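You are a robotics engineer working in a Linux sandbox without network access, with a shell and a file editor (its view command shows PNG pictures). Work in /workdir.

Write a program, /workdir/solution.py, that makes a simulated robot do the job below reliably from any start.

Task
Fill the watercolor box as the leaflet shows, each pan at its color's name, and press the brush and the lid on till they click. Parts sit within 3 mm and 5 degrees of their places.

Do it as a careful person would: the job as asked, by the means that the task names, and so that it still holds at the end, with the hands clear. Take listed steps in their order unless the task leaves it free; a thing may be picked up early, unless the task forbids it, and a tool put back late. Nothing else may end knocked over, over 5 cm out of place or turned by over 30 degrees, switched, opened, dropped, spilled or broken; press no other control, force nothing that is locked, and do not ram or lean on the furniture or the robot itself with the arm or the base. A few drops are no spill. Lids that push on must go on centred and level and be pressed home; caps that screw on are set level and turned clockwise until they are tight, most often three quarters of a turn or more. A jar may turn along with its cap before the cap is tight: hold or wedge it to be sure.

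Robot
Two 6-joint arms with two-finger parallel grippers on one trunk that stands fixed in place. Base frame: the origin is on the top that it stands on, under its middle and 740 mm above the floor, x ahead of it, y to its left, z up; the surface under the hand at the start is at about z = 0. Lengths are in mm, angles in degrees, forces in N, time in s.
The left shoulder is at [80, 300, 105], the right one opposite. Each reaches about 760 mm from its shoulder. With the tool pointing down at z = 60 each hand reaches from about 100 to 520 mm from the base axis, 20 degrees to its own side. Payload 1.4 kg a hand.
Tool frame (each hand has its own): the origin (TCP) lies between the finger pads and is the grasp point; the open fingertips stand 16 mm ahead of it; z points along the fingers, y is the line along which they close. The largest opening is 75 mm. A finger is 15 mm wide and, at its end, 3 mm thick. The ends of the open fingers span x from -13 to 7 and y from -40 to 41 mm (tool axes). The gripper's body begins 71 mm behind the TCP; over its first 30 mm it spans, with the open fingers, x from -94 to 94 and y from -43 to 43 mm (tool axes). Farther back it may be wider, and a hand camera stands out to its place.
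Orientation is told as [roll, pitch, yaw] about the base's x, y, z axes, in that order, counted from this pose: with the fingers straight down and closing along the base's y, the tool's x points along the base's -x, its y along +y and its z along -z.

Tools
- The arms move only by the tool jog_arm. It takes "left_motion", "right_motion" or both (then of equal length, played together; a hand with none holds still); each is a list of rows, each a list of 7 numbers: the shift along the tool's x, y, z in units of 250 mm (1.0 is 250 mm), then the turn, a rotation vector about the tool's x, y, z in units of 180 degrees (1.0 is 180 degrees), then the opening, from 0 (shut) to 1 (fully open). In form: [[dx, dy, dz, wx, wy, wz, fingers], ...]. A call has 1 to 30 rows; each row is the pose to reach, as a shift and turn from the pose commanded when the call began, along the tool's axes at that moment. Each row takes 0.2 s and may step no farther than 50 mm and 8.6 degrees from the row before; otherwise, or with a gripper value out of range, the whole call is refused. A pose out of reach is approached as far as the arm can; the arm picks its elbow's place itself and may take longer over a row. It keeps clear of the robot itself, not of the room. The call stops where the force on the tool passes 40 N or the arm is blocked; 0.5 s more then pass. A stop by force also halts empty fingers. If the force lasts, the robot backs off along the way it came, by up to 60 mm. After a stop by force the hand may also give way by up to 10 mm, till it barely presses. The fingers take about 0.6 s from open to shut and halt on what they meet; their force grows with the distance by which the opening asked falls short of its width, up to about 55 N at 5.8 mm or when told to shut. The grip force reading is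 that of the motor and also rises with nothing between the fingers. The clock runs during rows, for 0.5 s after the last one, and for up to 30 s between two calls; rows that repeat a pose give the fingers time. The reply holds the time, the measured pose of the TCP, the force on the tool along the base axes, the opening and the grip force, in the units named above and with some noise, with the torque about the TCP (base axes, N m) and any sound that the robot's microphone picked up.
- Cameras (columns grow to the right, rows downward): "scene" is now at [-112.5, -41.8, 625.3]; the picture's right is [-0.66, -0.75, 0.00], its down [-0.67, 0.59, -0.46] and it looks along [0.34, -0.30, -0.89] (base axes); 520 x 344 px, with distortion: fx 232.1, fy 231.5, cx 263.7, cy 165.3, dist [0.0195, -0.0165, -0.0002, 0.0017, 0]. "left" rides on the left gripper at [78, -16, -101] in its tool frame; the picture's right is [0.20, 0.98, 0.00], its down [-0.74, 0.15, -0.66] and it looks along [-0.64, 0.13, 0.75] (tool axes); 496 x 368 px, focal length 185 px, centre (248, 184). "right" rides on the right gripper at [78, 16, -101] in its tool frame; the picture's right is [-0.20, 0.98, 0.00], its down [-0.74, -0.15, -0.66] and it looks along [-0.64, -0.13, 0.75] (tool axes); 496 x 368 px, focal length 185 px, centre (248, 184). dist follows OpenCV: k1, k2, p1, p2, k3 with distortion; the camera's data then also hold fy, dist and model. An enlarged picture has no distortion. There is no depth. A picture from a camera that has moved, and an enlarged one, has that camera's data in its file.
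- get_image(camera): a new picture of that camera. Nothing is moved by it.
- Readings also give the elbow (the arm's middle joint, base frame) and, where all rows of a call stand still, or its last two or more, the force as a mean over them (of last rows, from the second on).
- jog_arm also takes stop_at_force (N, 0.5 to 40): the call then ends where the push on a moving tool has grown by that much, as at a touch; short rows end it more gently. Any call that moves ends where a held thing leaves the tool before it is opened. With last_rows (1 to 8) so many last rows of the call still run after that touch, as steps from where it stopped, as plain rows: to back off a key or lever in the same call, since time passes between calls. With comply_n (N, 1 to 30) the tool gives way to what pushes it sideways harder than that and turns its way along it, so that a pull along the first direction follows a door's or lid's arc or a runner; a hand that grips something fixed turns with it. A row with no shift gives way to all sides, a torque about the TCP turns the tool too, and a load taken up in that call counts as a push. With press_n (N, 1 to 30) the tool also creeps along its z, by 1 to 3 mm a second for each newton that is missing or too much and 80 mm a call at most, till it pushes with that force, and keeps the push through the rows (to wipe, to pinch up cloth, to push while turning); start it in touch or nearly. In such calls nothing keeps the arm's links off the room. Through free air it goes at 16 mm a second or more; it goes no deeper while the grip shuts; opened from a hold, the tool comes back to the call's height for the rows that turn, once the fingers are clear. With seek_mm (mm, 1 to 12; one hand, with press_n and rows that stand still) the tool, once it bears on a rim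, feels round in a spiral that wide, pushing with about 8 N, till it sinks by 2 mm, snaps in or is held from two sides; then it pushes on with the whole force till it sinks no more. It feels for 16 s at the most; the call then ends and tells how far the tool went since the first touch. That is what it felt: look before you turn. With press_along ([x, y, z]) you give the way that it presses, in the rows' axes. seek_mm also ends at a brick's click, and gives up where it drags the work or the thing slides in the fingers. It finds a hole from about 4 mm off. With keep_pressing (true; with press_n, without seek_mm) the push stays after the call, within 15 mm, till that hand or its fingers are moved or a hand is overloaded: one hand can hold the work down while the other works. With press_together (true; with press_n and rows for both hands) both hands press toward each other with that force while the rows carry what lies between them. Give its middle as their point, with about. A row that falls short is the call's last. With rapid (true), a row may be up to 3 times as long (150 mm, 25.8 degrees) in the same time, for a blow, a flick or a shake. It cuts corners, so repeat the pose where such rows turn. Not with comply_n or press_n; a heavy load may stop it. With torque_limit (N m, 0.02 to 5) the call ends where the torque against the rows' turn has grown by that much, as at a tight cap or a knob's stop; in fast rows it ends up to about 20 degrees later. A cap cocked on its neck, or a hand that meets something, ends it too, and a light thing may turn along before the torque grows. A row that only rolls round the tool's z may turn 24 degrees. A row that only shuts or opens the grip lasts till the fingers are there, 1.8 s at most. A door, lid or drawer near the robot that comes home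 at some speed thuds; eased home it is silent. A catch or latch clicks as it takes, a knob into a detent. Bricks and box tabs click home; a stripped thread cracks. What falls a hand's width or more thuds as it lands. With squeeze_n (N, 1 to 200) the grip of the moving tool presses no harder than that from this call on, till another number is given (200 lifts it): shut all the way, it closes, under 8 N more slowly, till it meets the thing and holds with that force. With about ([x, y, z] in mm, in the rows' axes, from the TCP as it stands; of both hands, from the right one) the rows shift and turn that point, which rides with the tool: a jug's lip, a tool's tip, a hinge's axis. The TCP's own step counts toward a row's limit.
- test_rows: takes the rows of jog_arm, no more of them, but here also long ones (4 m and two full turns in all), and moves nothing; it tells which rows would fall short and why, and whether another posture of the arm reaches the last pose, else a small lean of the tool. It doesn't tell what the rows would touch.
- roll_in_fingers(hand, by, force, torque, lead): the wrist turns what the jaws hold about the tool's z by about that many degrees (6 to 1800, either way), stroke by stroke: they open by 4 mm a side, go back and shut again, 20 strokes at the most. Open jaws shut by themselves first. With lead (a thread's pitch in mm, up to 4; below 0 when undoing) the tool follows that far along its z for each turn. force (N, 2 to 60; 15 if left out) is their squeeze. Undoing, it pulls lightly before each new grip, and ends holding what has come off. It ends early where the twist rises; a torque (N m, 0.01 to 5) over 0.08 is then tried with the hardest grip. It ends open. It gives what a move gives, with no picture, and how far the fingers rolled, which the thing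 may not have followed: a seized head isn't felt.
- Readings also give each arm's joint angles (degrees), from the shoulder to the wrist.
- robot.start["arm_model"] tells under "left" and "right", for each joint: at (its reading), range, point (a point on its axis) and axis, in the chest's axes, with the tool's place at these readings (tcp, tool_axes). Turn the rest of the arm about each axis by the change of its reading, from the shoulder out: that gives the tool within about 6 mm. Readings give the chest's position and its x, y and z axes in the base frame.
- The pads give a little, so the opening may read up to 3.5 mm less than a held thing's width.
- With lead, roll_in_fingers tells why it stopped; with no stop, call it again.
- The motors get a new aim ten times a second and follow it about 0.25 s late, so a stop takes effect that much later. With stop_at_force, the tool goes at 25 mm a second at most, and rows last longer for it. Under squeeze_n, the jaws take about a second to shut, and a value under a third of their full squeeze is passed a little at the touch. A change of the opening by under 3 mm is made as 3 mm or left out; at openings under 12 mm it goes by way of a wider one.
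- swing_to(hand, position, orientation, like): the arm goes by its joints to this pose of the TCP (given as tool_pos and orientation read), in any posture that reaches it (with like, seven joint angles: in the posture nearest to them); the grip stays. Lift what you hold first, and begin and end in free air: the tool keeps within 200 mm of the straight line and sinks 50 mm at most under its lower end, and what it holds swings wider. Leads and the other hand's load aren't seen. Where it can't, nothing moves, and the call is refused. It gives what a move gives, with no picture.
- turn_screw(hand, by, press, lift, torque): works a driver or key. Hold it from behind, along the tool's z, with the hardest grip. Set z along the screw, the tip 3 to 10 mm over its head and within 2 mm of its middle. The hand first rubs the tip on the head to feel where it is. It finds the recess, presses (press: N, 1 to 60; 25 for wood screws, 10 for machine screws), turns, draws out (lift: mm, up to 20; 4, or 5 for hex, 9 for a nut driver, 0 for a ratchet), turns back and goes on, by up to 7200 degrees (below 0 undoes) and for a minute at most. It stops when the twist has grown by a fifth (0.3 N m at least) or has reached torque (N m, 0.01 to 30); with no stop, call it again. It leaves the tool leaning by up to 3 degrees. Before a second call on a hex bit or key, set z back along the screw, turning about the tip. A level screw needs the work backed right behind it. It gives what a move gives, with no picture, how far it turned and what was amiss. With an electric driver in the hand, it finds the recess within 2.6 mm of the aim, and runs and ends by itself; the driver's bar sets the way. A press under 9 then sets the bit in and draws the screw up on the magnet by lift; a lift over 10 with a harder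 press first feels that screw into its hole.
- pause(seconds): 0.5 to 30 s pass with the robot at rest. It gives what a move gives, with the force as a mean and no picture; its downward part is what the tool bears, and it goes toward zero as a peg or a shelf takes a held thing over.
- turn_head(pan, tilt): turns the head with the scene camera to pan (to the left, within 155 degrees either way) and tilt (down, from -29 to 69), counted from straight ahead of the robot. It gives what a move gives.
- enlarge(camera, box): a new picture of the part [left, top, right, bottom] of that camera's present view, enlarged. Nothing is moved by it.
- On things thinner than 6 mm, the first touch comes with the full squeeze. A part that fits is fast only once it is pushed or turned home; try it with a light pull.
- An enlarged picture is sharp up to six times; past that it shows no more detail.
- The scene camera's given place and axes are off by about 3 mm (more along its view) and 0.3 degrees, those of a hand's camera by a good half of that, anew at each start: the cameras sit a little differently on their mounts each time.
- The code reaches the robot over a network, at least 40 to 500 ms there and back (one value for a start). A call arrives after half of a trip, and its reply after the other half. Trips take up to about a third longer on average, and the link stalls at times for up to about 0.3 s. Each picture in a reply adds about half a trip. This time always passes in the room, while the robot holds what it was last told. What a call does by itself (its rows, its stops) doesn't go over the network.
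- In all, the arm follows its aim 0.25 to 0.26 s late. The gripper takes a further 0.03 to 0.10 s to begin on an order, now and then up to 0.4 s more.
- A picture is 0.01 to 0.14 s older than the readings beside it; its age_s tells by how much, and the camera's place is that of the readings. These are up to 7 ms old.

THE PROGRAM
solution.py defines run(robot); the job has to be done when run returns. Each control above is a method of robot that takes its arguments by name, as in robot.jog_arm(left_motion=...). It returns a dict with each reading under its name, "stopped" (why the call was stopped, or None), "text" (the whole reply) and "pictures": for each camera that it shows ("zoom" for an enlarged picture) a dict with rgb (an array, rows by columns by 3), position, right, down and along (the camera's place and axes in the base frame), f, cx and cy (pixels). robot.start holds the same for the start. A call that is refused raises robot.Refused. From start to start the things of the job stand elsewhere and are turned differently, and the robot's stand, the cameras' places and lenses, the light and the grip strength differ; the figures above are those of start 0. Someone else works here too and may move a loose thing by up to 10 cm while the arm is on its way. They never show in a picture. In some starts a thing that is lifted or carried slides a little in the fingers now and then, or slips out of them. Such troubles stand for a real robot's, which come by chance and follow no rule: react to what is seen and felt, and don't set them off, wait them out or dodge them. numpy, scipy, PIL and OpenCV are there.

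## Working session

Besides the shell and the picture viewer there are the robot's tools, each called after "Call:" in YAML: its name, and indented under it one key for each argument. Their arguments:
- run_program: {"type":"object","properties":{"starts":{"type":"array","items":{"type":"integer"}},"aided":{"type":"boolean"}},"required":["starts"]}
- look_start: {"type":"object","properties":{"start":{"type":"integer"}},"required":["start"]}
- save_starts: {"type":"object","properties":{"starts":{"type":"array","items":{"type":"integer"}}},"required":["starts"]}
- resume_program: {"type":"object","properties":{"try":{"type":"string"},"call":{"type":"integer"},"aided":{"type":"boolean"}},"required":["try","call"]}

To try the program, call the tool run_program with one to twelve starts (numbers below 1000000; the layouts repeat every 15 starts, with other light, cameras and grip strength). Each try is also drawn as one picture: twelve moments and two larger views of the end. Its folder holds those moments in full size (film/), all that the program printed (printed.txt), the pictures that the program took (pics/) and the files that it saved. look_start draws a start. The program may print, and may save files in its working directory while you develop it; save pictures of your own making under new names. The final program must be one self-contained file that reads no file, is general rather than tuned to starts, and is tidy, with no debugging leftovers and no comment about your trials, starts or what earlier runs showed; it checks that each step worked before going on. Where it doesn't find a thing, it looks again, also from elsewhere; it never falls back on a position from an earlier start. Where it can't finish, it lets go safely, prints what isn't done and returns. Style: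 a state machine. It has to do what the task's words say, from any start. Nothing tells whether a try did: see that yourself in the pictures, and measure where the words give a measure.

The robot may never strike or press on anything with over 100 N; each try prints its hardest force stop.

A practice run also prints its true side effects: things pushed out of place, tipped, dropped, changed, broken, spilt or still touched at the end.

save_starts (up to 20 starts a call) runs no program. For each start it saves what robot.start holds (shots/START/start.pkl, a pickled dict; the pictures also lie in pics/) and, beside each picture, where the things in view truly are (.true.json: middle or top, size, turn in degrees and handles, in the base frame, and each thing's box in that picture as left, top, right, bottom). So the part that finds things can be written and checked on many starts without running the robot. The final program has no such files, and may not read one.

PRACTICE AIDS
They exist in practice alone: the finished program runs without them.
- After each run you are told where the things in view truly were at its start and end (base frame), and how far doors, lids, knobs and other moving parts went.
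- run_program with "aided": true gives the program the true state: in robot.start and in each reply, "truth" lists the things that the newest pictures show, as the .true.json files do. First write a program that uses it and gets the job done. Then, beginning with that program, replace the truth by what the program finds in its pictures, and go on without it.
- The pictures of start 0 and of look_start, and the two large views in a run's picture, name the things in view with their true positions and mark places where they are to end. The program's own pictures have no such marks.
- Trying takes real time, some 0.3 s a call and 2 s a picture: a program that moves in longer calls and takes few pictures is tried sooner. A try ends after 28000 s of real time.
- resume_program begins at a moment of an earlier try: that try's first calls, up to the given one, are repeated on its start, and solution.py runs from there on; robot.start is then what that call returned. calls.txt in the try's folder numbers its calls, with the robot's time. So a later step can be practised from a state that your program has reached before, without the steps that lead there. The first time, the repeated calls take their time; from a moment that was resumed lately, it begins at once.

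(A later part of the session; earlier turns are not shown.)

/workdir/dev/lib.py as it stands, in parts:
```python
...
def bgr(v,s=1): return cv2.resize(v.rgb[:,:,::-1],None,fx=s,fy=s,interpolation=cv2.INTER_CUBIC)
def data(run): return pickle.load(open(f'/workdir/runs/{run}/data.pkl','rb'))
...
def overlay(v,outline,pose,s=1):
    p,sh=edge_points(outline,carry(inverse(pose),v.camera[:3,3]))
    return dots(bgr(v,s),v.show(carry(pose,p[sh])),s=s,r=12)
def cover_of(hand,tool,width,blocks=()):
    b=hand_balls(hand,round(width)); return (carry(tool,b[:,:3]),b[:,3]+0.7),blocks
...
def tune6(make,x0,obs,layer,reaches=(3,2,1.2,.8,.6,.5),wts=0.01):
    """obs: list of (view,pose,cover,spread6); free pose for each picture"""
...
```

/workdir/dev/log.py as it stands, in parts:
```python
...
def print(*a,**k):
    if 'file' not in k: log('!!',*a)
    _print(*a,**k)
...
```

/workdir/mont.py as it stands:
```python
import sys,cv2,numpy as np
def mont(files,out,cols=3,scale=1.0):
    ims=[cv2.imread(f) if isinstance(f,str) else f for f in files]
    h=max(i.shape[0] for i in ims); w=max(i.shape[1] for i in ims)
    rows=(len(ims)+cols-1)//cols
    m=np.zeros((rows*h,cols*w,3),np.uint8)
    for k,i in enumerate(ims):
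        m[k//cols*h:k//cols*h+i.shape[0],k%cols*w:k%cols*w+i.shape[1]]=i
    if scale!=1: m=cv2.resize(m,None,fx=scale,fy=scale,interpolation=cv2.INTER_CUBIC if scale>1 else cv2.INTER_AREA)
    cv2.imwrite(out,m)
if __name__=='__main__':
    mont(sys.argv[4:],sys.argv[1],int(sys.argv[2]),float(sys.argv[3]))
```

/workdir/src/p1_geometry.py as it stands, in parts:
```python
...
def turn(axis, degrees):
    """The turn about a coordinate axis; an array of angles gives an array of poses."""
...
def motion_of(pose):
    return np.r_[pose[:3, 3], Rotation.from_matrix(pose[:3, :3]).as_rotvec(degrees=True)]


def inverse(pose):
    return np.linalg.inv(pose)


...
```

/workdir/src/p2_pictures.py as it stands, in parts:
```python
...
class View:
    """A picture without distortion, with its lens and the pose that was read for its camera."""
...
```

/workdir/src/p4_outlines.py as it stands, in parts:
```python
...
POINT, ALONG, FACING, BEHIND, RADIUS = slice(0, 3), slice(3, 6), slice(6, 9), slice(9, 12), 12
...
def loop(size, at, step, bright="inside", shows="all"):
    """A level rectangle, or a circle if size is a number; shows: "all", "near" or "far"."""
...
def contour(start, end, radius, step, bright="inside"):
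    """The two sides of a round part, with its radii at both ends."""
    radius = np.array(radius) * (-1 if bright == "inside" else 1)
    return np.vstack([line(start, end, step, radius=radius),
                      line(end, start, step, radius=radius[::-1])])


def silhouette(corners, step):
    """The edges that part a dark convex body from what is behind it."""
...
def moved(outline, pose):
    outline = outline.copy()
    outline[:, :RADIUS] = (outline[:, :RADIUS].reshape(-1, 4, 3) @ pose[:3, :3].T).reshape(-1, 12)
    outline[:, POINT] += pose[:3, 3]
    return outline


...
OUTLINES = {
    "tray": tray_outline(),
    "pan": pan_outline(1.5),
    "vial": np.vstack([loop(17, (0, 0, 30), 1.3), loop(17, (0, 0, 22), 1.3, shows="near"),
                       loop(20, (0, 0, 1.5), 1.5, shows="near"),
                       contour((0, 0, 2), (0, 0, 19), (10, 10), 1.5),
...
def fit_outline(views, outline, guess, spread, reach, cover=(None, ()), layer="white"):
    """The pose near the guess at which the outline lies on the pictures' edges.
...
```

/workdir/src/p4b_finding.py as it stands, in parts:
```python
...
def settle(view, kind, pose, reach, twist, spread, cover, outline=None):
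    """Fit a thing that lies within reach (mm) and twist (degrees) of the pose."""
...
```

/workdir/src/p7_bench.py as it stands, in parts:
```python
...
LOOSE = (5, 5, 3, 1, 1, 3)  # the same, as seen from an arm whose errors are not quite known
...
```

```bash
cd /workdir; cat src/p5_arm.py src/p6_planner.py
```

```text
# ---------------------------------------------------------------------------------------------
# The arms
# ---------------------------------------------------------------------------------------------

class Trouble(Exception):
    """A step did not work."""


# The doubt in an arm's errors: its base's shift and tilt, its joints' offsets, and how far they
# give for each N m of weight.
ERROR_SPREADS = np.array([8, 8, 6, 1, 1.3] + [1.5, 1.5, 1.5, 2.5, 2, 3] + [0.1, 0.2, 0.6, 1.2])
STIFFNESS = np.array([280.0, 280.0, 155.0, 14.0, 14.0, 11.0])  # of the joints, in N m a radian
LINK_MASSES = ((1.2, (0, 0, 132)), (1.0, (-55, 0, 125)), (0.45, (0, 0, 55)), (0.4, (0, 0, 10)),
               (0.6, (8, 0, 80)))


def weight_torques(hand, joints):
    """The torques that the arm's own weight puts on the second to the fifth joint."""
    frames = joint_frames(hand, joints)
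    torques, mass, moment = [], 0.0, 0.0
    for i in range(5, 0, -1):
        link_mass, middle = LINK_MASSES[i - 1]
        mass += link_mass
        moment = moment + link_mass * (frames[i] @ (*middle, 1))
        lever, axis = moment - mass * frames[i][..., 3], frames[i][..., JOINT_AXES[i]]
        torques.append((lever[..., 0] * axis[..., 1] - lever[..., 1] * axis[..., 0]) * 0.00981)
    return np.stack(torques[:0:-1], -1)


class Arm:
    """An arm with a model of how far its readings are off. Poses are true, postures are read."""

    def __init__(self, robot, hand):
        self.robot, self.hand = robot, hand
        self.errors, self.knowledge = np.zeros(len(ERROR_SPREADS)), np.diag(ERROR_SPREADS ** -2)
        self.looks = self.lessons = 0  # looks learned from, and visits to the tray for them
        self.held = None  # the pose in the tool's frame of what the fingers hold
        self.clicked = False  # whether a click was heard during the last move
        self.opening = OPENING  # as last asked for
        self.note(robot.start)
        self.told_mount = inverse(self.read_pose) @ View.of(robot.start["pictures"][hand]).camera
        self.mount = self.told_mount

    def find_fingertips(self):
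        """Correct the camera's mount by where the fingertips show, unless that is done."""
        if self.mount is self.told_mount:
            view = self.look(carry(self.pose, (0, 0, 8)), 2.5)
            view.camera = self.mount
            fit = fit_outline([view], finger_outline(self.width), np.eye(4), [2] * 3 + [0.01] * 3, 4)
            if fit.share > 0.75:
                self.mount = inverse(fit.pose) @ self.mount

    def note(self, reply):
        turned = Rotation.from_euler("xyz", reply[self.hand + "_orientation"], degrees=True)
        self.read_pose = nudge([*reply[self.hand + "_tool_pos"], *turned.as_rotvec(True)]) @ DOWN
        self.joints = joints_for(self.hand, self.read_pose)
        self.width = float(reply[self.hand + "_width"])
        self.force = np.array(reply[self.hand + "_ft_force"], float)

    def slips(self, joints, errors):
        """The true place of the base, and by how much the joints differ from their readings."""
        base = arm_base(self.hand)
        offsets = errors[5:11] + np.zeros(np.shape(joints))
        offsets[..., 1:5] += errors[11:] * weight_torques(self.hand, joints)
        return base @ nudge([*errors[:5], 0]) @ inverse(base), offsets

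    def frames(self, joints, errors=None):
        base, offsets = self.slips(joints, self.errors if errors is None else errors)
        return [base @ frame for frame in joint_frames(self.hand, joints + offsets)]

    @property
    def pose(self):
        return self.frames(self.joints)[-1]

    @property
    def load_pose(self):
        return self.pose @ self.held

    def balls(self):
        return body_balls(self.frames(self.joints), hand_balls(self.hand, round(self.width)))

    def posture_for(self, pose):
        base, _ = self.slips(self.joints, self.errors)
        true = joints_for(self.hand, inverse(base) @ pose)
        return true - self.slips(true - self.errors[5:11], self.errors)[1]

    def learn(self, seen, expected, spread):
        """Improve the model from a thing that seems to be at seen and is known to be at expected.

        Returns where the thing seems to be by the new model.
        """
        held = inverse(self.pose) @ seen
        root = np.linalg.cholesky(self.knowledge).T

        def misfit(errors):
            off = motion_of(inverse(expected) @ self.frames(self.joints, errors)[-1] @ held)
            return np.r_[off / spread, root @ (errors - self.errors)]

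        found = least_squares(misfit, self.errors, method="lm")
        self.errors, self.knowledge = found.x, found.jac.T @ found.jac
        self.looks += 1
        return self.pose @ held

    def look(self, point=None, zoom=1.0):
        """A picture of the hand camera; with a zoom, of the part around a point."""
        if zoom == 1:
            picture = self.robot.get_image(camera=self.hand)["pictures"][self.hand]
        else:
            whole = View.of(self.robot.start["pictures"][self.hand])
            whole.camera, half = self.pose @ self.mount, whole.size / zoom / 2
            middle = np.clip(whole.show(point), half, whole.size - half)
            box = [int(round(edge)) for edge in (*(middle - half), *(middle + half))]
            picture = self.robot.enlarge(camera=self.hand, box=box)["pictures"]["zoom"]
        view = View.of(picture)
        self.read_pose = view.camera @ inverse(self.told_mount)
        self.joints = joints_for(self.hand, self.read_pose)
        view.camera = self.pose @ self.mount
        return view

    def play(self, poses, opening=None, **options):
        """Send one row for each of these read poses. Returns the last reply."""
        self.opening = self.opening if opening is None else float(np.clip(opening, 0, OPENING))
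        start, self.clicked = self.read_pose, False
        for first in range(0, len(poses), 20):
            part = poses[first:first + 20]
            rows = [[*(motion_of(inverse(start) @ pose) / ((250,) * 3 + (180,) * 3)).tolist(),
                     self.opening / OPENING] for pose in part]
            reply = self.robot.jog_arm(**{self.hand + "_motion": rows}, **options)
            self.note(reply)
            self.clicked |= any(line.startswith("heard") and ("snap" in line or "click" in line)
                                for line in reply["text"].splitlines())
            if reply["stopped"]:
                break
            start = part[-1]
        return reply

    def follow(self, postures, opening=None):
        reply = self.play(tool_pose(self.hand, postures), opening)
        if reply["stopped"]:
            raise Trouble(f"the {self.hand} arm was stopped: {reply['stopped']}")

    def trace(self, poses, opening=None, **options):
        """Go through these poses, one for each row."""
        postures = self.posture_for(np.array(poses))
        if joint_room(postures).min() < -1:
            raise Trouble(f"the {self.hand} arm does not reach there")
        return self.play(tool_pose(self.hand, postures), opening, **options)

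    def slide(self, *poses, step=12.0, opening=None):
        """Go through poses nearby, on straight lines."""
        rows = []
        for start, end in zip((self.pose, *poses), poses):
            rows += between(start, end, step)
        return self.trace(rows, opening)

    def bear(self, poses, forces, point):
        """Go through poses while a point of the tool pushes with these forces.

        The joints are soft: each is asked to go as much farther as it gives under the force.
        """
        postures = self.posture_for(np.array(poses))
        if joint_room(postures).min() < -1:
            raise Trouble(f"the {self.hand} arm does not reach there")
        frames = joint_frames(self.hand, postures)
        spots = carry(frames[-1], [point])[:, 0]
        torques = [(frame[:, :3, axis] * np.cross(spots - frame[:, :3, 3], forces)).sum(1) / 1000
                   for frame, axis in zip(frames, JOINT_AXES)]
        return self.play(tool_pose(self.hand, postures + np.degrees(np.transpose(torques) / STIFFNESS)))

    def set_fingers(self, opening, **options):
        return self.play([self.read_pose], opening, **options)


def between(start, end, step):
    """Poses on the straight way from start to end, without the first."""
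    motion = motion_of(inverse(start) @ end)
    count = int(max(np.linalg.norm(motion[:3]) / step, np.linalg.norm(motion[3:]) / 4)) + 1
    return [start @ nudge(motion * (i + 1) / count) for i in range(count)]


def spaced(hand, postures):
    """Postures on the way through the given ones, near enough to each other to be rows."""
    steps = []
    for start, end in zip(postures, postures[1:]):
        fine = tool_pose(hand, np.linspace(start, end, 21))
        moves = [motion_of(inverse(a) @ b) for a, b in zip(fine, fine[1:])]
        fastest = np.linalg.norm(np.reshape(moves, (20, 2, 3)), axis=-1).max(0) * 20
        count = int(max(fastest[0] / 35, fastest[1] / 7.5, abs(end - start).max() / 7.5)) + 1
        steps.append(np.linspace(start, end, count + 1)[1:])
    return np.vstack(steps)

# ---------------------------------------------------------------------------------------------
# Room to move
# ---------------------------------------------------------------------------------------------

TUCKED = np.array([0.0, -25.0, 110.0, 84.0, 0.0, 0.0])  # the hand high and near the arm's base
PARKED = np.array([0.0, -40.0, 90.0, 84.0, 0.0, 0.0])  # folded up over the base
JOINT_WEIGHTS = np.array([1.0, 1.0, 0.9, 0.55, 0.4, 0.25])  # how far each joint moves the hand


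@dataclass
class Room:
    """What one arm has to keep clear of, besides the table and itself."""
    arm: Arm
    blocks: list
    balls: tuple

    def left_at(self, postures, tool_balls):
        """The room that is left at each posture; below zero where it is out of reach or tight.

        The bulky parts count as larger than they are.
        """
        postures = np.asarray(postures)
        left = np.full(postures.shape[:-1], -100.0)
        reached = joint_room(postures) > -4
        if reached.any():
            frames = self.arm.frames(postures[reached])
            middles, radii = body_balls(frames, tool_balls)
            hand = slice(-len(tool_balls), None)
            own = np.linalg.norm(middles[:, hand, None] - middles[:, None, :8], axis=-1)
            own = (own - radii[:8]).min(2) - radii[hand] - np.where(tool_balls[:, 0] > 20, 0, 15)
            wrist = np.hypot(*(frames[4] - frames[0])[:, :2, 3].T) - 30
            middles, radii = middles[:, 2:], radii[2:]
            bulky = radii > 9
            things = np.minimum(gaps(middles, radii, self.blocks), middles[..., 2] - radii)
            others = cdist(middles[:, bulky].reshape(-1, 3), self.balls[0]) - self.balls[1]
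            others = others.min(1).reshape(len(middles), -1) - radii[bulky] - 10
            left[reached] = np.min([(things - 6 * bulky).min(1), others.min(1), own.min(1), wrist], 0)
        return left

    def stopovers(self, start, goal):
        """Postures that a way from start to goal may lead through."""
        arm, chance = self.arm, np.random.default_rng(0)
        postures = []
        for end in (start, goal):
            pose, tucked = arm.frames(end)[-1], np.r_[end[0], TUCKED[1:5], end[5]]
            postures += [arm.posture_for(shift(z=height) @ pose) for height in (25, 50, 90)]
            postures += [arm.posture_for(pose @ shift(z=-40))]
            postures += [end + (tucked - end) * share for share in (0.3, 0.6, 1)]
            for size in np.linspace(3, 25, 40):
                postures.append(end + (tucked - end) * chance.uniform(0, size / 30)
                                + chance.normal(size=6) * size * JOINT_WEIGHTS ** -0.5)
        for share, tuck in chance.uniform(size=(40, 2)):
            middle = start + (goal - start) * share
            middle[1:5] += (TUCKED[1:5] - middle[1:5]) * tuck
            postures.append(middle + chance.normal(size=6) * 5)
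        return [posture for posture in postures if joint_room(posture) > 2]

    def route(self, goal, tool_balls, margin):
        """The postures of a short free way from where the arm is to the goal, or None.

        Toward its ends the way may get as tight as these are.
        """
        ends = np.array([self.arm.joints, goal])
        at_ends = self.left_at(ends, tool_balls)
        if at_ends[1] < 0:
            return None

        def free(postures):
            away = cdist(postures * JOINT_WEIGHTS, ends * JOINT_WEIGHTS)
            needed = np.minimum((at_ends - 1.5 + away * margin / 25).min(1), margin)
            return self.left_at(postures, tool_balls) > needed

        nodes = np.array(self.stopovers(*ends))
        nodes = np.vstack([ends, nodes[free(nodes)]])
        lengths = cdist(nodes * JOINT_WEIGHTS, nodes * JOINT_WEIGHTS) + 5
        checked = np.zeros(lengths.shape, bool)
        for _ in range(600):
            before, way = dijkstra(lengths, indices=1, return_predecessors=True)[1], [0]
            while way[-1] > -1:
                way.append(before[way[-1]])
            legs = list(zip(way, way[1:-1]))
            if not legs:
                break
            for a, b in legs:
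                if not checked[a, b]:
                    checked[a, b] = checked[b, a] = True
                    if not free(np.linspace(nodes[a], nodes[b], int(lengths[a, b] / 1.3))).all():
                        lengths[a, b] = lengths[b, a] = 0
                        break
            else:
                return spaced(self.arm.hand, nodes[way[:-1]])
        return None


def approach(tool, kind):
    """The poses on the way to a tool pose: clear of the neighbours, and straight over it."""
    over = shift(z=38 if kind == "lid" else 18) @ tool
    return over @ shift(z=-22), over


def load_balls(kind, held):
    """Balls that cover a thing whose pose in the tool's frame is held."""
    pose, half, _ = BLOCKS[kind][0]
    axes = [np.linspace(4 - h, h - 4, 2 + int(h / 12)) for h in half]
    middles = carry(held @ pose, grid(*axes))
    return np.c_[middles, np.full(len(middles), 4.0)]


def strain(postures):
    """A cost for postures near a joint's limit or with the arm stretched."""
    return (np.maximum(12 - joint_room(postures), 0) / 6) ** 2 + abs(postures[..., 4]) / 30


def grip_costs(room, kind, pose, play, margin):
    """For each grip and each twin of a thing at this pose: the cost of getting the hand there."""
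    options, turns = grips(kind), twins(kind)
    costs = np.full((len(options), len(turns)), np.inf)
    for width in {grip.width for grip in options}:
        chosen = [i for i, grip in enumerate(options) if grip.width == width]
        tools = pose @ turns @ np.array([options[i].tool for i in chosen])[:, None]
        balls = hand_balls(room.arm.hand, width + play)
        postures = room.arm.posture_for(np.stack([tools, *approach(tools, kind)]))
        postures[:, joint_room(postures).min(0) <= 2.5] = np.nan
        left = room.left_at(postures, balls).min(0) - margin
        cost = strain(postures).max(0) + np.maximum(4 - left, 0) / 2
        costs[chosen] = np.where(left > 0, cost, np.inf)
    return costs


def vantages(room, point, distance, rolls=(0, 40, -40, 80, -80)):
    """Postures from which the hand's camera sees a point, the easiest first."""
    arm = room.arm
    outward = np.degrees(np.arctan2(*(point[:2] - arm_base(arm.hand)[:2, 3])[::-1]))
    options = grid(rolls, (0, 15, 30, 45, 60), distance * np.array([1, 1.3, 1.7, 2.2]))
    tools = np.array([flat(*point[:2], outward, point[2]) @ turn(Y, -lean) @ turn(Z, roll) @ DOWN
                      @ shift(-30, 0, -far) for roll, lean, far in options])
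    postures = arm.posture_for(tools)
    free = (room.left_at(postures, hand_balls(arm.hand, OPENING)) > 25) & (joint_room(postures) > 3)
    costs = (strain(postures) + abs(options[:, 0] - rolls[0]) / 40 + options[:, 1] / 15
             + 3 * options[:, 2] / distance)
    return [postures[i] for i in np.argsort(costs) if free[i]]


def corner_first(kind, heading, rise=3.5, back=2.2, dip=2.4, push=4.0):
    """The poses, in its seat's frame, that take a part into its pocket in spite of some mm of error.

    The part dips one corner into the pocket, is pushed against the walls there and comes level.
    """
    half, rounding = BLOCKS[kind][0][1:]
    way = np.array([np.cos(np.radians(heading)), np.sin(np.radians(heading)), 0])
    if rounding:
        corner, slopes = shift(*way * rounding), way * rise / (rounding + 7)
    else:
        way = np.sign(way)
        corner, slopes = shift(*way * half), way * rise / half / 2
    axis, depth = np.degrees(np.cross((0, 0, 1), slopes)), DECK - FLOOR
    # At each stage: the share of the tilt, the shift toward the corner, the height, the rows.
    stages = [(1, -back, depth + 2.5, 1), (1, -back, depth - dip, 2), (1, -back, depth - dip, 1),
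              (1, push, depth - dip, 4), (0, push, 0.5, 4), (0, 0, -2, 3)]
    steps = [np.array(stages[0][:3])]
    for *stage, rows in stages[1:]:
        steps += list(np.linspace(steps[-1], stage, rows + 1)[1:])
    return np.array([shift(*(way * along)[:2], height) @ corner @ nudge([0, 0, 0, *axis * tilt])
                     @ inverse(corner) for tilt, along, height in steps])
```

```bash
cd /workdir; grep -n "brush" runs/019_start13/log.txt | head -5; awk '/PREPARE brush/{f=1} f' runs/019_start13/log.txt | head -60 | cut -c1-200; ls runs/019_start13 runs/019_start13/pics | head -20; ls runs
```

```text
418: 393   712 PREPARE brush right
420: 393   712 REACH brush right
423: 395   719 GRASP brush right
425: 400   728 CARRY brush right
430: 404   737 CLIP brush right
 393   712 PREPARE brush right
 393   712   plan right cost 1.2 w 10 lean 0 tip [ 0.  0. -5.] spot None
 393   712 REACH brush right
 394   719   go right True [-14.  19.  95.  66.  -1. -77.]
 395   719   see True 0.83/0.96/4 (386,-418,17.0|-118) (387,-417,12.9|-117) true [384.0, -419.0, 17.0] yaw -118.0 tilt 0 z [12.0, 22.0]
 395   719 GRASP brush right
 399   726   load True 0.94/0.44/1 [ 0.4  0.8 -1.1  0.   1.3  0.5] w 8.7
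 400   728 CARRY brush right
 401   734   go right True [-36. -11. 126.  66.  -1.  44.]
 402   734   tray 0.88/0.81/1 [-0.2 -0.1 -0.1 -0.2  0.  -0.1]
 403   734   load True 0.94/0.44/1 [ 0.1  1.  -1.4  0.   2.1  0.3] w 8.7
 403   734   offset [-0.1  0.8 39.6  0.4  0.9  0.1] F [ 1.8 -0.7  0. ] [ 4.6 -0.1 46. ]
 404   737 CLIP brush right
 406   739   tray 0.93/0.74/1 [ 0.7 -0.5 -0.3 -0.3 -0.   0. ]
 407   739   load True 0.93/0.45/1 [ 0.3  1.  -1.3  0.   1.5  0.2] w 8.7
 407   739   offset [ 0.2  0.5 11.2  0.1 -0.5 -0.2] F [-0.2  0.2  1.3] [ 4.6 -0.1 18. ]
 409   742   tray 0.94/0.74/1 [ 0.6 -0.5 -0.4 -0.3 -0.   0. ]
 410   742   load True 0.91/0.45/1 [ 0.4  1.1 -1.5  0.   1.   0.1] w 8.7
 410   742   offset [ 0.4  0.6 10.9  0.1 -1.  -0.3] F [-0.5 -1.4  0.7] [ 4.6 -0.1 18. ]
 412   744   tray 0.93/0.74/1 [ 0.5 -0.4  0.  -0.2  0.1  0.2]
 413   744   load True 0.94/0.44/1 [ 0.5  1.1 -1.5  0.   0.5 -0. ] w 8.7
 413   744   offset [ 1.6 -0.3  9.8 -0.3 -0.5 -0.2] F [ 1.8 -1.8  1. ] [ 5.4 -1.2 17. ]
 415   747   tray 0.93/0.75/1 [ 0.6 -0.1 -0.1 -0.2  0.   0.1]
 416   747   load True 0.91/0.45/1 [ 0.6  1.2 -1.7  0.  -0.2 -0.2] w 8.7
 416   747   offset [-0.6 -0.7 11.1 -0.  -0.6 -0.2] F [-1.7  1.4 -0.5] [ 3.5 -0.9 18. ]
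 418   753   tray 0.91/0.73/1 [ 0.5 -0.4  0.1 -0.1 -0.   0.1]
 419   753   load True 0.90/0.45/1 [ 0.5  1.2 -1.8  0.   0.1 -0.2] w 8.7
 419   753   offset [-0.5  1.2  3.   0.1  0.9  0.1] F [ 2.  -2.   0.2] [ 3.8  1.1 10. ]
 422   757   tray 0.95/0.74/1 [ 0.7 -0.5  0.  -0.3 -0.   0.1]
 423   757   load True 0.93/0.46/1 [ 0.7  1.2 -2.   0.  -0.6 -0.3] w 8.7
 423   757   offset [ 0.8 -0.9 11.9  0.1 -0.9 -0. ] F [-1.2 -0.1 -1.9] [ 5.4 -1.2 19. ]
 425   760   tray 0.94/0.74/1 [ 0.5 -0.6  0.1 -0.2  0.   0.2]
 426   760   load True 0.92/0.46/1 [ 0.7  1.3 -2.3  0.  -0.8 -0.3] w 8.7
 426   760   offset [ 1.1  0.6 10.7  0.1 -0.6 -0.1] F [ 1.7 -1.   0.3] [ 5.6 -0.2 18. ]
 428   763   tray 0.93/0.74/1 [ 0.6 -0.3 -0.2 -0.2  0.   0.2]
 429   763   load True 0.90/0.47/1 [ 0.8  1.3 -2.3  0.  -1.2 -0.4] w 8.7
 429   763   offset [ 0.7 -0.2 10.7 -0.1 -0.4 -0.1] F [-0.5 -0.7 -0.2] [ 4.4 -1.1 18. ]
 431   766   tray 0.95/0.75/1 [ 0.7 -0.4 -0.  -0.2  0.1  0.2]
 432   766   load True 0.90/0.47/1 [ 0.9  1.3 -2.4  0.  -1.8 -0.5] w 8.7
 432   766   offset [ 0.3 -0.6 10.5 -0.2 -0.5 -0.1] F [-1.8  0.2 -0.1] [ 4.4 -1.1 18. ]
 434   772   tray 0.91/0.74/1 [-0.  -0.2  0.1 -0.1 -0.  -0.1]
 435   772   load True 0.85/0.47/1 [ 0.5  1.3 -0.9  0.  -6.4 -0.4] w 8.7
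 435   772   offset [-1.9 -0.7  3.6 -0.  -4.2  0.4] F [ 2.2 -0.2  0.5] [ 2.3 -1.8 11. ]
 438   776   tray 0.91/0.74/1 [ 0.5 -0.4  0.  -0.   0.1  0.1]
 439   776   load True 0.92/0.46/1 [ 1.   1.3 -0.6  0.  -7.2 -0.5] w 8.7
 439   776   offset [ 2.2 -0.1 11.   0.  -1.6 -0.3] F [ 2.  -2.   1.6] [ 6.6 -0.4 18. ]
 441   779   tray 0.91/0.75/1 [ 0.7 -0.3  0.  -0.   0.   0.2]
 442   779   load True 0.90/0.46/1 [ 1.2  1.3 -0.8  0.  -7.8 -0.6] w 8.7
 442   779   offset [ 0.6 -0.1 11.1  0.1 -0.2  0.2] F [ 1.4 -1.3 -0.8] [ 5.4 -1.2 18. ]
 444   782   tray 0.89/0.75/1 [ 0.5 -0.1  0.1  0.   0.   0.2]
 445   782   load True 0.86/0.46/1 [ 1.2  1.3 -0.8  0.  -7.9 -0.6] w 8.7
 445   782   offset [ 1.9 -0.1 10.2 -0.2 -0.1 -0.3] F [ 1.8 -1.1  0.7] [ 6.6 -0.4 17. ]
 447   785   tray 0.90/0.75/1 [ 0.6 -0.5  0.3  0.1  0.   0.2]
 448   785   load True 0.88/0.47/1 [ 1.4  1.3 -0.9  0.  -8.4 -0.6] w 8.7
 448   785   offset [ 1.6 -0.9 11.  -0.  -0.3 -0.1] F [-1.1 -0.7  0.3] [ 6.4 -1.4 18. ]
 450   791   tray 0.85/0.74/1 [ 0.6 -0.2  0.2  0.   0.   0. ]
 451   791   load True 0.83/0.49/1 [  0.6   1.3   0.6  -0.  -12.1  -0.4] w 8.7
 451   791   offset [-0.3  0.7  5.3  0.1 -3.9  0.3] F [-2.2  1.5 -1.3] [ 4.6 -0.1 12. ]
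 454   795   tray 0.83/0.76/1 [ 0.4 -0.1  0.1  0.1  0.   0.1]
 455   795   load True 0.92/0.49/1 [  0.7   1.3   0.5  -0.  -12.2  -0.4] w 8.7
runs/019_start13:
calls.txt
data.pkl
film
film.png
log.txt
pics
printed.txt
solution.py

runs/019_start13/pics:
000_left.json
000_left.png
000_right.json
000_right.png
000_scene.json
000_scene.png
001_zoom.json
001_zoom.png
002_zoom.json
002_start1
003_start5
004_start0
005_start4
005_start5
006_start5
006_start7
007_start0
007_start10
008_start0
009_start0
009_start4
010_start0
010_start4
011_start0
011_start2
011_start3
011_start4
011_start5
011_start6
011_start7
011_start9
012_start0
012_start3
012_start5
012_start6
012_start7
013_start2
013_start4
013_start6
013_start7
014_start15
014_start16
014_start17
014_start18
014_start19
014_start20
014_start22
014_start23
014_start25
014_start27
014_start28
015_start2
015_start4
015_start6
015_start7
016_start2
016_start4
016_start6
016_start7
017_start2
017_start4
017_start6
018_start4
018_start7
019_start0
019_start1
019_start11
019_start12
019_start13
019_start14
019_start2
019_start3
019_start5
019_start7
019_start8
019_start9
```

```bash
cd /workdir/dev; cat >> lib.py <<'E'
def unpack(p): return View(cv2.imdecode(p[0],1),p[1],p[2])
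def looks(run,a,b): return [d for d in data(run) if a<=d[0]<=b and d[1]!='scene']
def sheet(ims,f,cols=3,w=None):
    h=max(i.shape[0] for i in ims); W=max(i.shape[1] for i in ims); rows=(len(ims)+cols-1)//cols
    S=np.zeros((h*rows,W*cols,3),np.uint8)
    for k,i in enumerate(ims): S[k//cols*h:k//cols*h+i.shape[0],k%cols*W:k%cols*W+i.shape[1]]=i
    if w: S=cv2.resize(S,None,fx=w/S.shape[1],fy=w/S.shape[1],interpolation=cv2.INTER_AREA)
    cv2.imwrite('/workdir/pics/'+f,S)
E
cat > t.py <<'E'
from lib import *
L=looks('019_start13',394,407)
ims=[]
for d in L:
    v=unpack(d[2]); print(d[0],v.size,v.focal); ims.append(bgr(v))
sheet(ims,'a.png',3,1500)
E
python3 t.py
```

```text
395 [496 368] 369.2
399 [496 368] 369.2
402 [496 368] 184.6
403 [496 368] 369.2
406 [496 368] 184.6
407 [496 368] 369.2
```

View /workdir/pics/a.png

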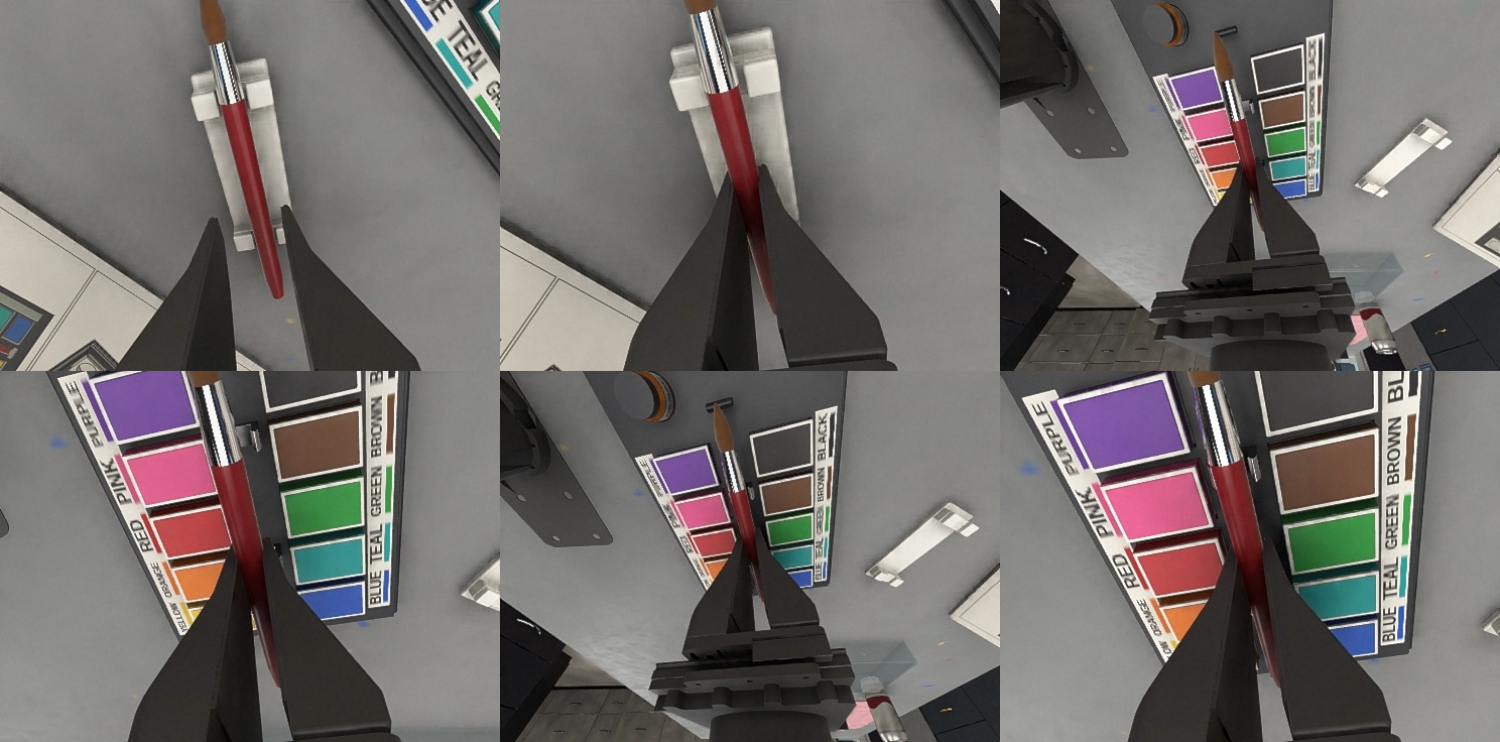

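```bash
cd /workdir/dev; cat > t.py <<'E'
from lib import *
import re
ims=[]
for run in ['019_start13','019_start14','019_start5','019_start11','019_start2']:
    L=[d for d in data(run) if d[1]!='scene' and d[6].get('brush') is not None]
    print(run,[(d[0],round(d[2][1][0]),d[5] is not None) for d in L][:8])
    for d in [d for d in L if d[5] is None and d[2][1][0]<400 and d[2][1][0]>300][:2]:
        v=unpack(d[2]); T=d[6]['brush']
        f=fit_outline([v],OUTLINES['brush'],T,LOOSE,3,cover_of(d[1],d[3],d[4]),'red')
        print('  ',d[0],'%.2f'%f.share,motion_of(inverse(T)@f.pose),f.spread)
        ims.append(overlay(v,OUTLINES['brush'],T,1.5))
sheet(ims[:6],'a.png',3,1800)
E
python3 t.py
```

```text
019_start13 [(395, 369, False), (399, 369, True), (402, 185, True), (403, 369, True), (406, 185, True), (407, 369, True), (409, 185, True), (410, 369, True)]
   395 0.74 [-2.91  1.78 -7.19  0.01  2.4   0.69] [0.28 0.09 0.8  1.   0.41 0.09]
019_start14 [(422, 369, False), (426, 369, True), (429, 185, True), (430, 369, True), (433, 185, True), (434, 369, True), (436, 185, True), (437, 369, True)]
   422 0.75 [-7.11  3.44 -6.5   0.01  2.12  0.52] [0.2  0.08 0.66 1.   0.37 0.09]
019_start5 [(409, 369, False), (411, 369, False), (413, 369, False), (415, 369, False), (419, 369, True), (422, 185, True), (423, 369, True), (426, 185, True)]
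   409 0.78 [ 5.64  4.68 -9.93  0.   -0.26  0.38] [1.06 0.43 1.11 1.   0.82 0.32]
   411 0.68 [ 0.2   0.82 -0.84 -0.   -1.01  0.11] [0.34 0.12 0.9  1.   0.82 0.12]
019_start11 [(425, 369, False), (427, 369, False), (431, 369, True), (435, 185, True), (436, 369, True), (439, 185, True), (440, 369, True), (442, 185, True)]
   425 0.54 [ 2.76  0.33 -6.56 -0.   -0.15  0.06] [0.38 0.08 0.7  1.   0.73 0.12]
   427 0.57 [-0.46  0.25 -2.78 -0.01 -0.85 -0.07] [0.19 0.08 0.71 1.   0.75 0.12]
019_start2 [(872, 369, False), (874, 369, False), (879, 369, False), (884, 369, False), (889, 369, False), (894, 369, False), (899, 369, False)]
   872 0.01 [ 0.71 -1.19  0.67  0.   -0.07 -0.42] [4.81 2.85 2.7  1.   0.99 2.6 ]
   874 0.03 [ 0.29  0.08  0.24 -0.   -0.03  0.04] [4.23 2.67 1.96 1.   0.97 2.57]
```

View /workdir/pics/a.png

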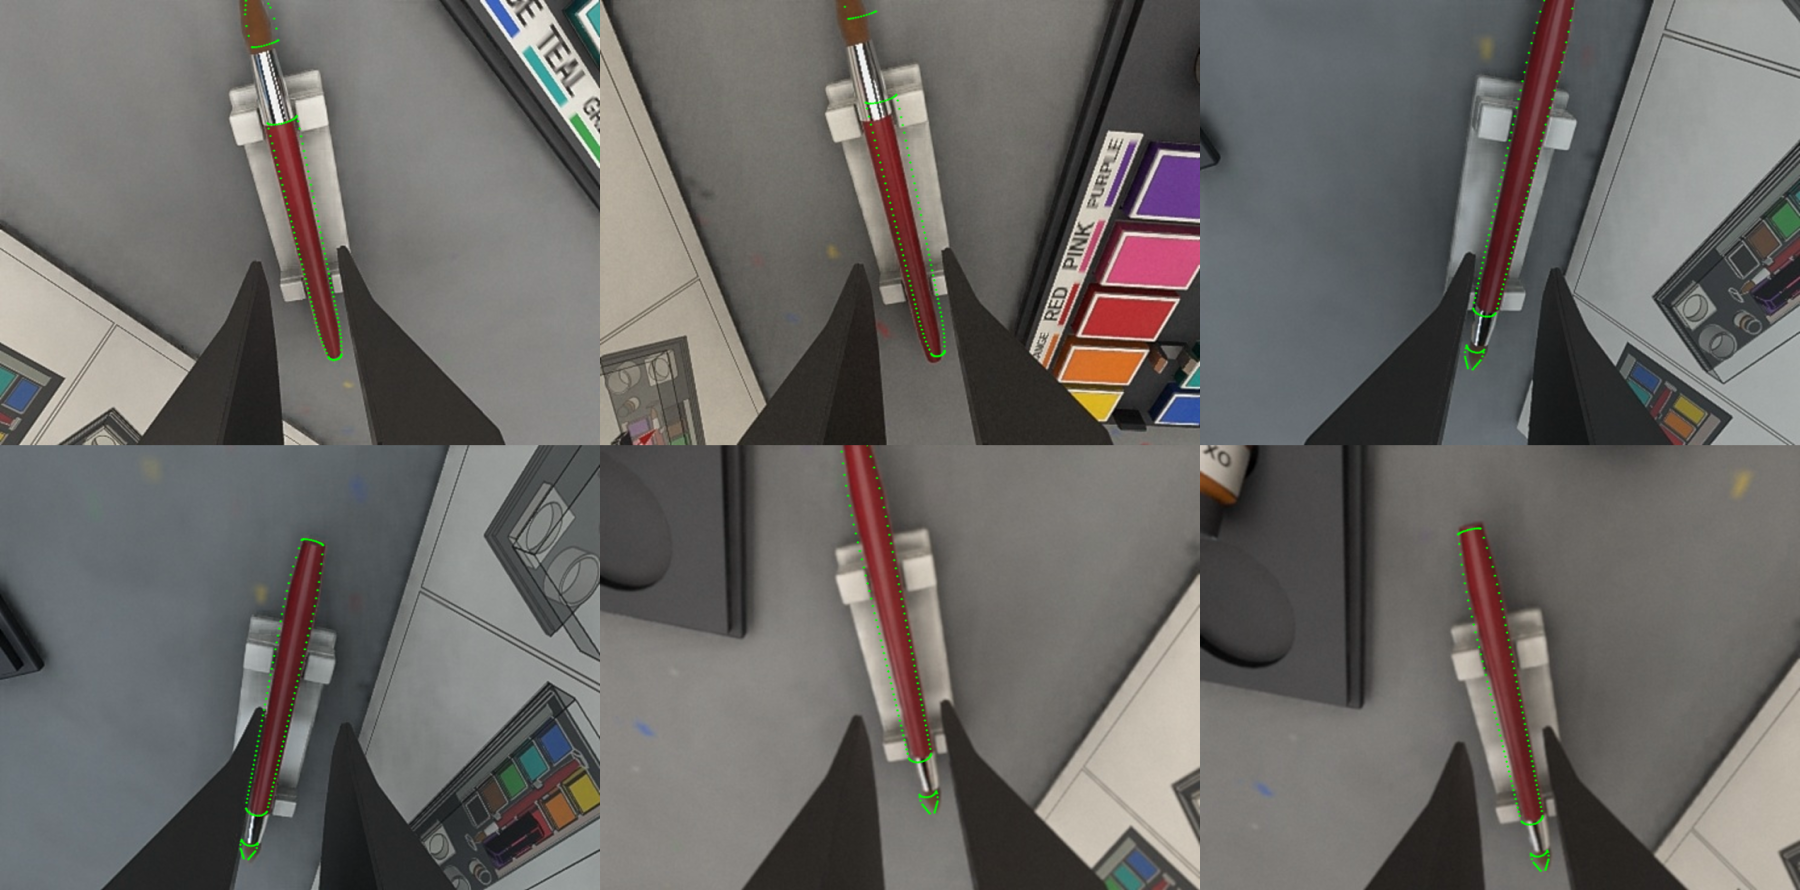

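```bash
cd /workdir/dev; cat > t.py <<'E'
from lib import *
def make(x):
    r0,r1,r2,r3,f0,f1,b0,b1,b2,b3,butt=x
    edges = [contour((0, 0, start), (0, 0, end), radii, 2.5) for start, end, *radii in (
        (-74, -66, r0, r1), (-66, -56, r1, r2), (-56, 36, r2, r3), (60, 65, b0, b1))]
    edges += [contour((0, 0, 66), (0, 0, 74), (b2, b3), 1),
              loop(10, (0, 0, f0), 0.8, "outside", "near"),
              loop(8.4, (0, 0, f1), 0.8, shows="near")]
    angles = np.radians(np.arange(0, 360, 10))
    b = silhouette([(radius * np.cos(angle), radius * np.sin(angle), z)
                       for z, radius in ((-75, 3.3), (-66, 4.5)) for angle in angles], 9)
    b[:, ALONG] *= -1
    b=b[b[:, 2] < -74.9]; b[:,2]=butt
    return moved(np.vstack(edges + [b]), turn(Y, 90))
x0=[3.45,4.5,5,5,36.7,58.5,4.2,4.1,3.9,1,-75]
obs=[]
for run,calls in [('019_start13',[395]),('019_start14',[422]),('019_start5',[409,411,413]),('019_start11',[425,427])]:
    for d in data(run):
        if d[0] in calls and d[1]!='scene':
            v=unpack(d[2]); T=d[6]['brush']; cov=cover_of(d[1],d[3],d[4])
            f=settle(v,'brush',T,8,3,(5,5,.3,1,.3,3),cov); print(d[0],'%.2f'%f.share,motion_of(inverse(T)@f.pose))
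            obs.append((v,f.pose,cov,(5,5,.6,.01,.4,3)))
x,P=tune6(make,x0,obs,'red',reaches=(2,1.2,.8,.6,.5),wts=0.05)
ims=[overlay(o[0],make(x),p,2)[:,250:750] for o,p in zip(obs,P)]
sheet(ims,'a.png',4,1800)
E
python3 t.py
```

```text
395 0.53 [-0.04  1.42 -0.26  0.01 -0.53  0.48]
422 0.49 [-4.77  3.05 -0.23  0.01 -0.44  0.17]
409 0.45 [-2.67  0.4  -0.01 -0.    0.01  0.49]
411 0.64 [-0.16  0.74  0.02 -0.01 -0.08  0.18]
413 0.48 [ 0.03  1.82 -0.02  0.01  0.01  0.65]
425 0.35 [-2.08  0.82 -0.03 -0.   -0.01 -0.42]
427 0.43 [-1.    0.38 -0.16  0.01  0.1  -0.48]
7 951 0.19 [  3.25   4.16   4.61   4.49  36.43  57.1    3.76   3.59   3.22   1.86 -75.02]
[[-0.1 -0.4 -0.7 -0.   0.1  0. ]
 [ 0.2 -0.4 -0.4  0.  -0.1  0. ]
 [ 0.3  0.4  0.2  0.  -0.2  0. ]
 [ 0.   0.4 -0.   0.  -0.1  0.3]
 [-0.2 -0.5  0.6  0.   0.7 -0. ]
 [-0.5  0.3 -0.2  0.  -1.2  0.8]
 [ 0.3  0.4 -1.4  0.  -0.3  0.7]]
```

View /workdir/pics/a.png

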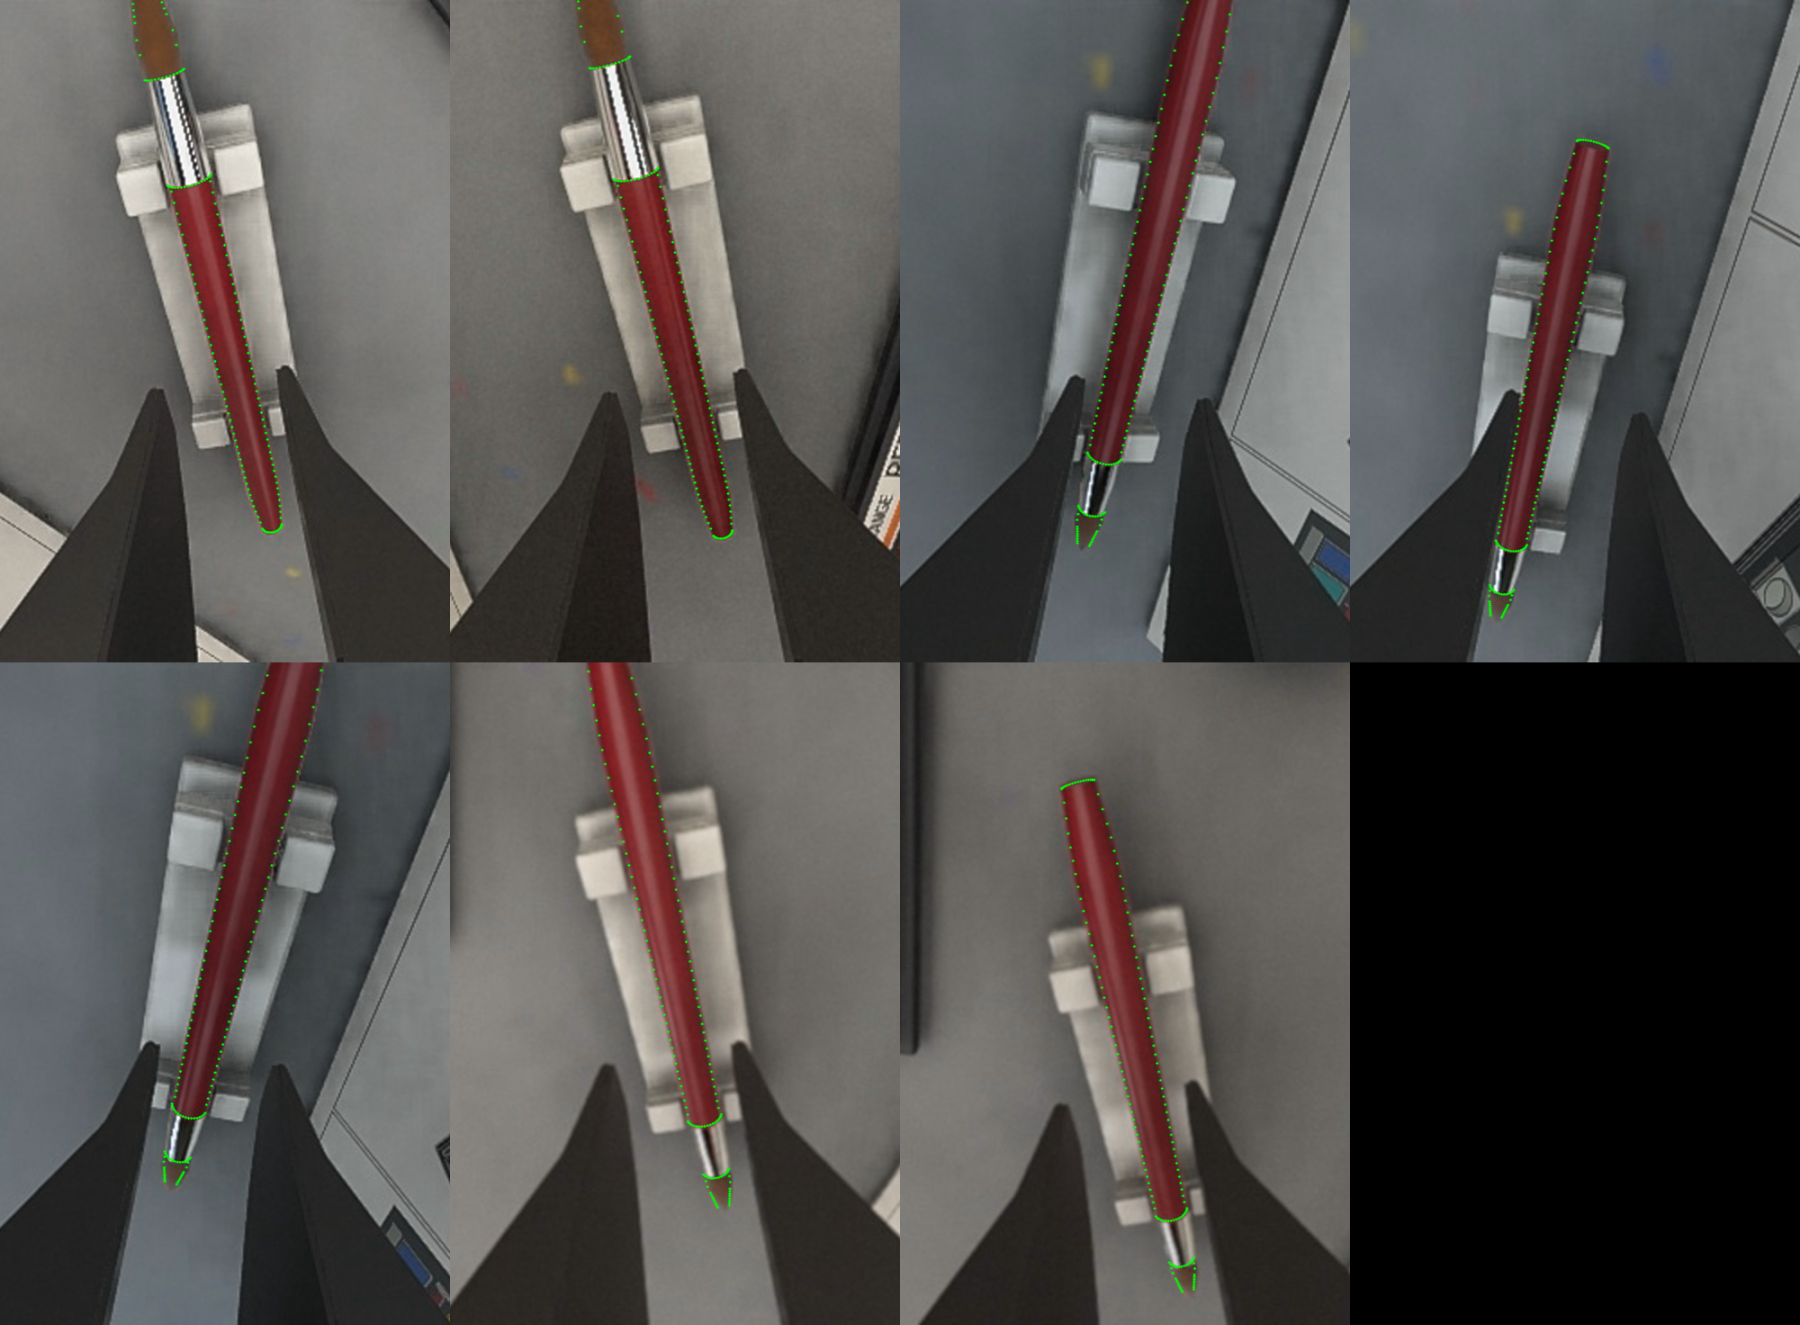

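```bash
cd /workdir; grep -l -i "snap" runs/*/printed.txt runs/*/log.txt 2>/dev/null; grep -i -B7 -A3 "snap" runs/010_start0/printed.txt | cut -c1-170 | head -50
```

```text
runs/011_start3/printed.txt
runs/011_start5/printed.txt
runs/011_start9/printed.txt
```

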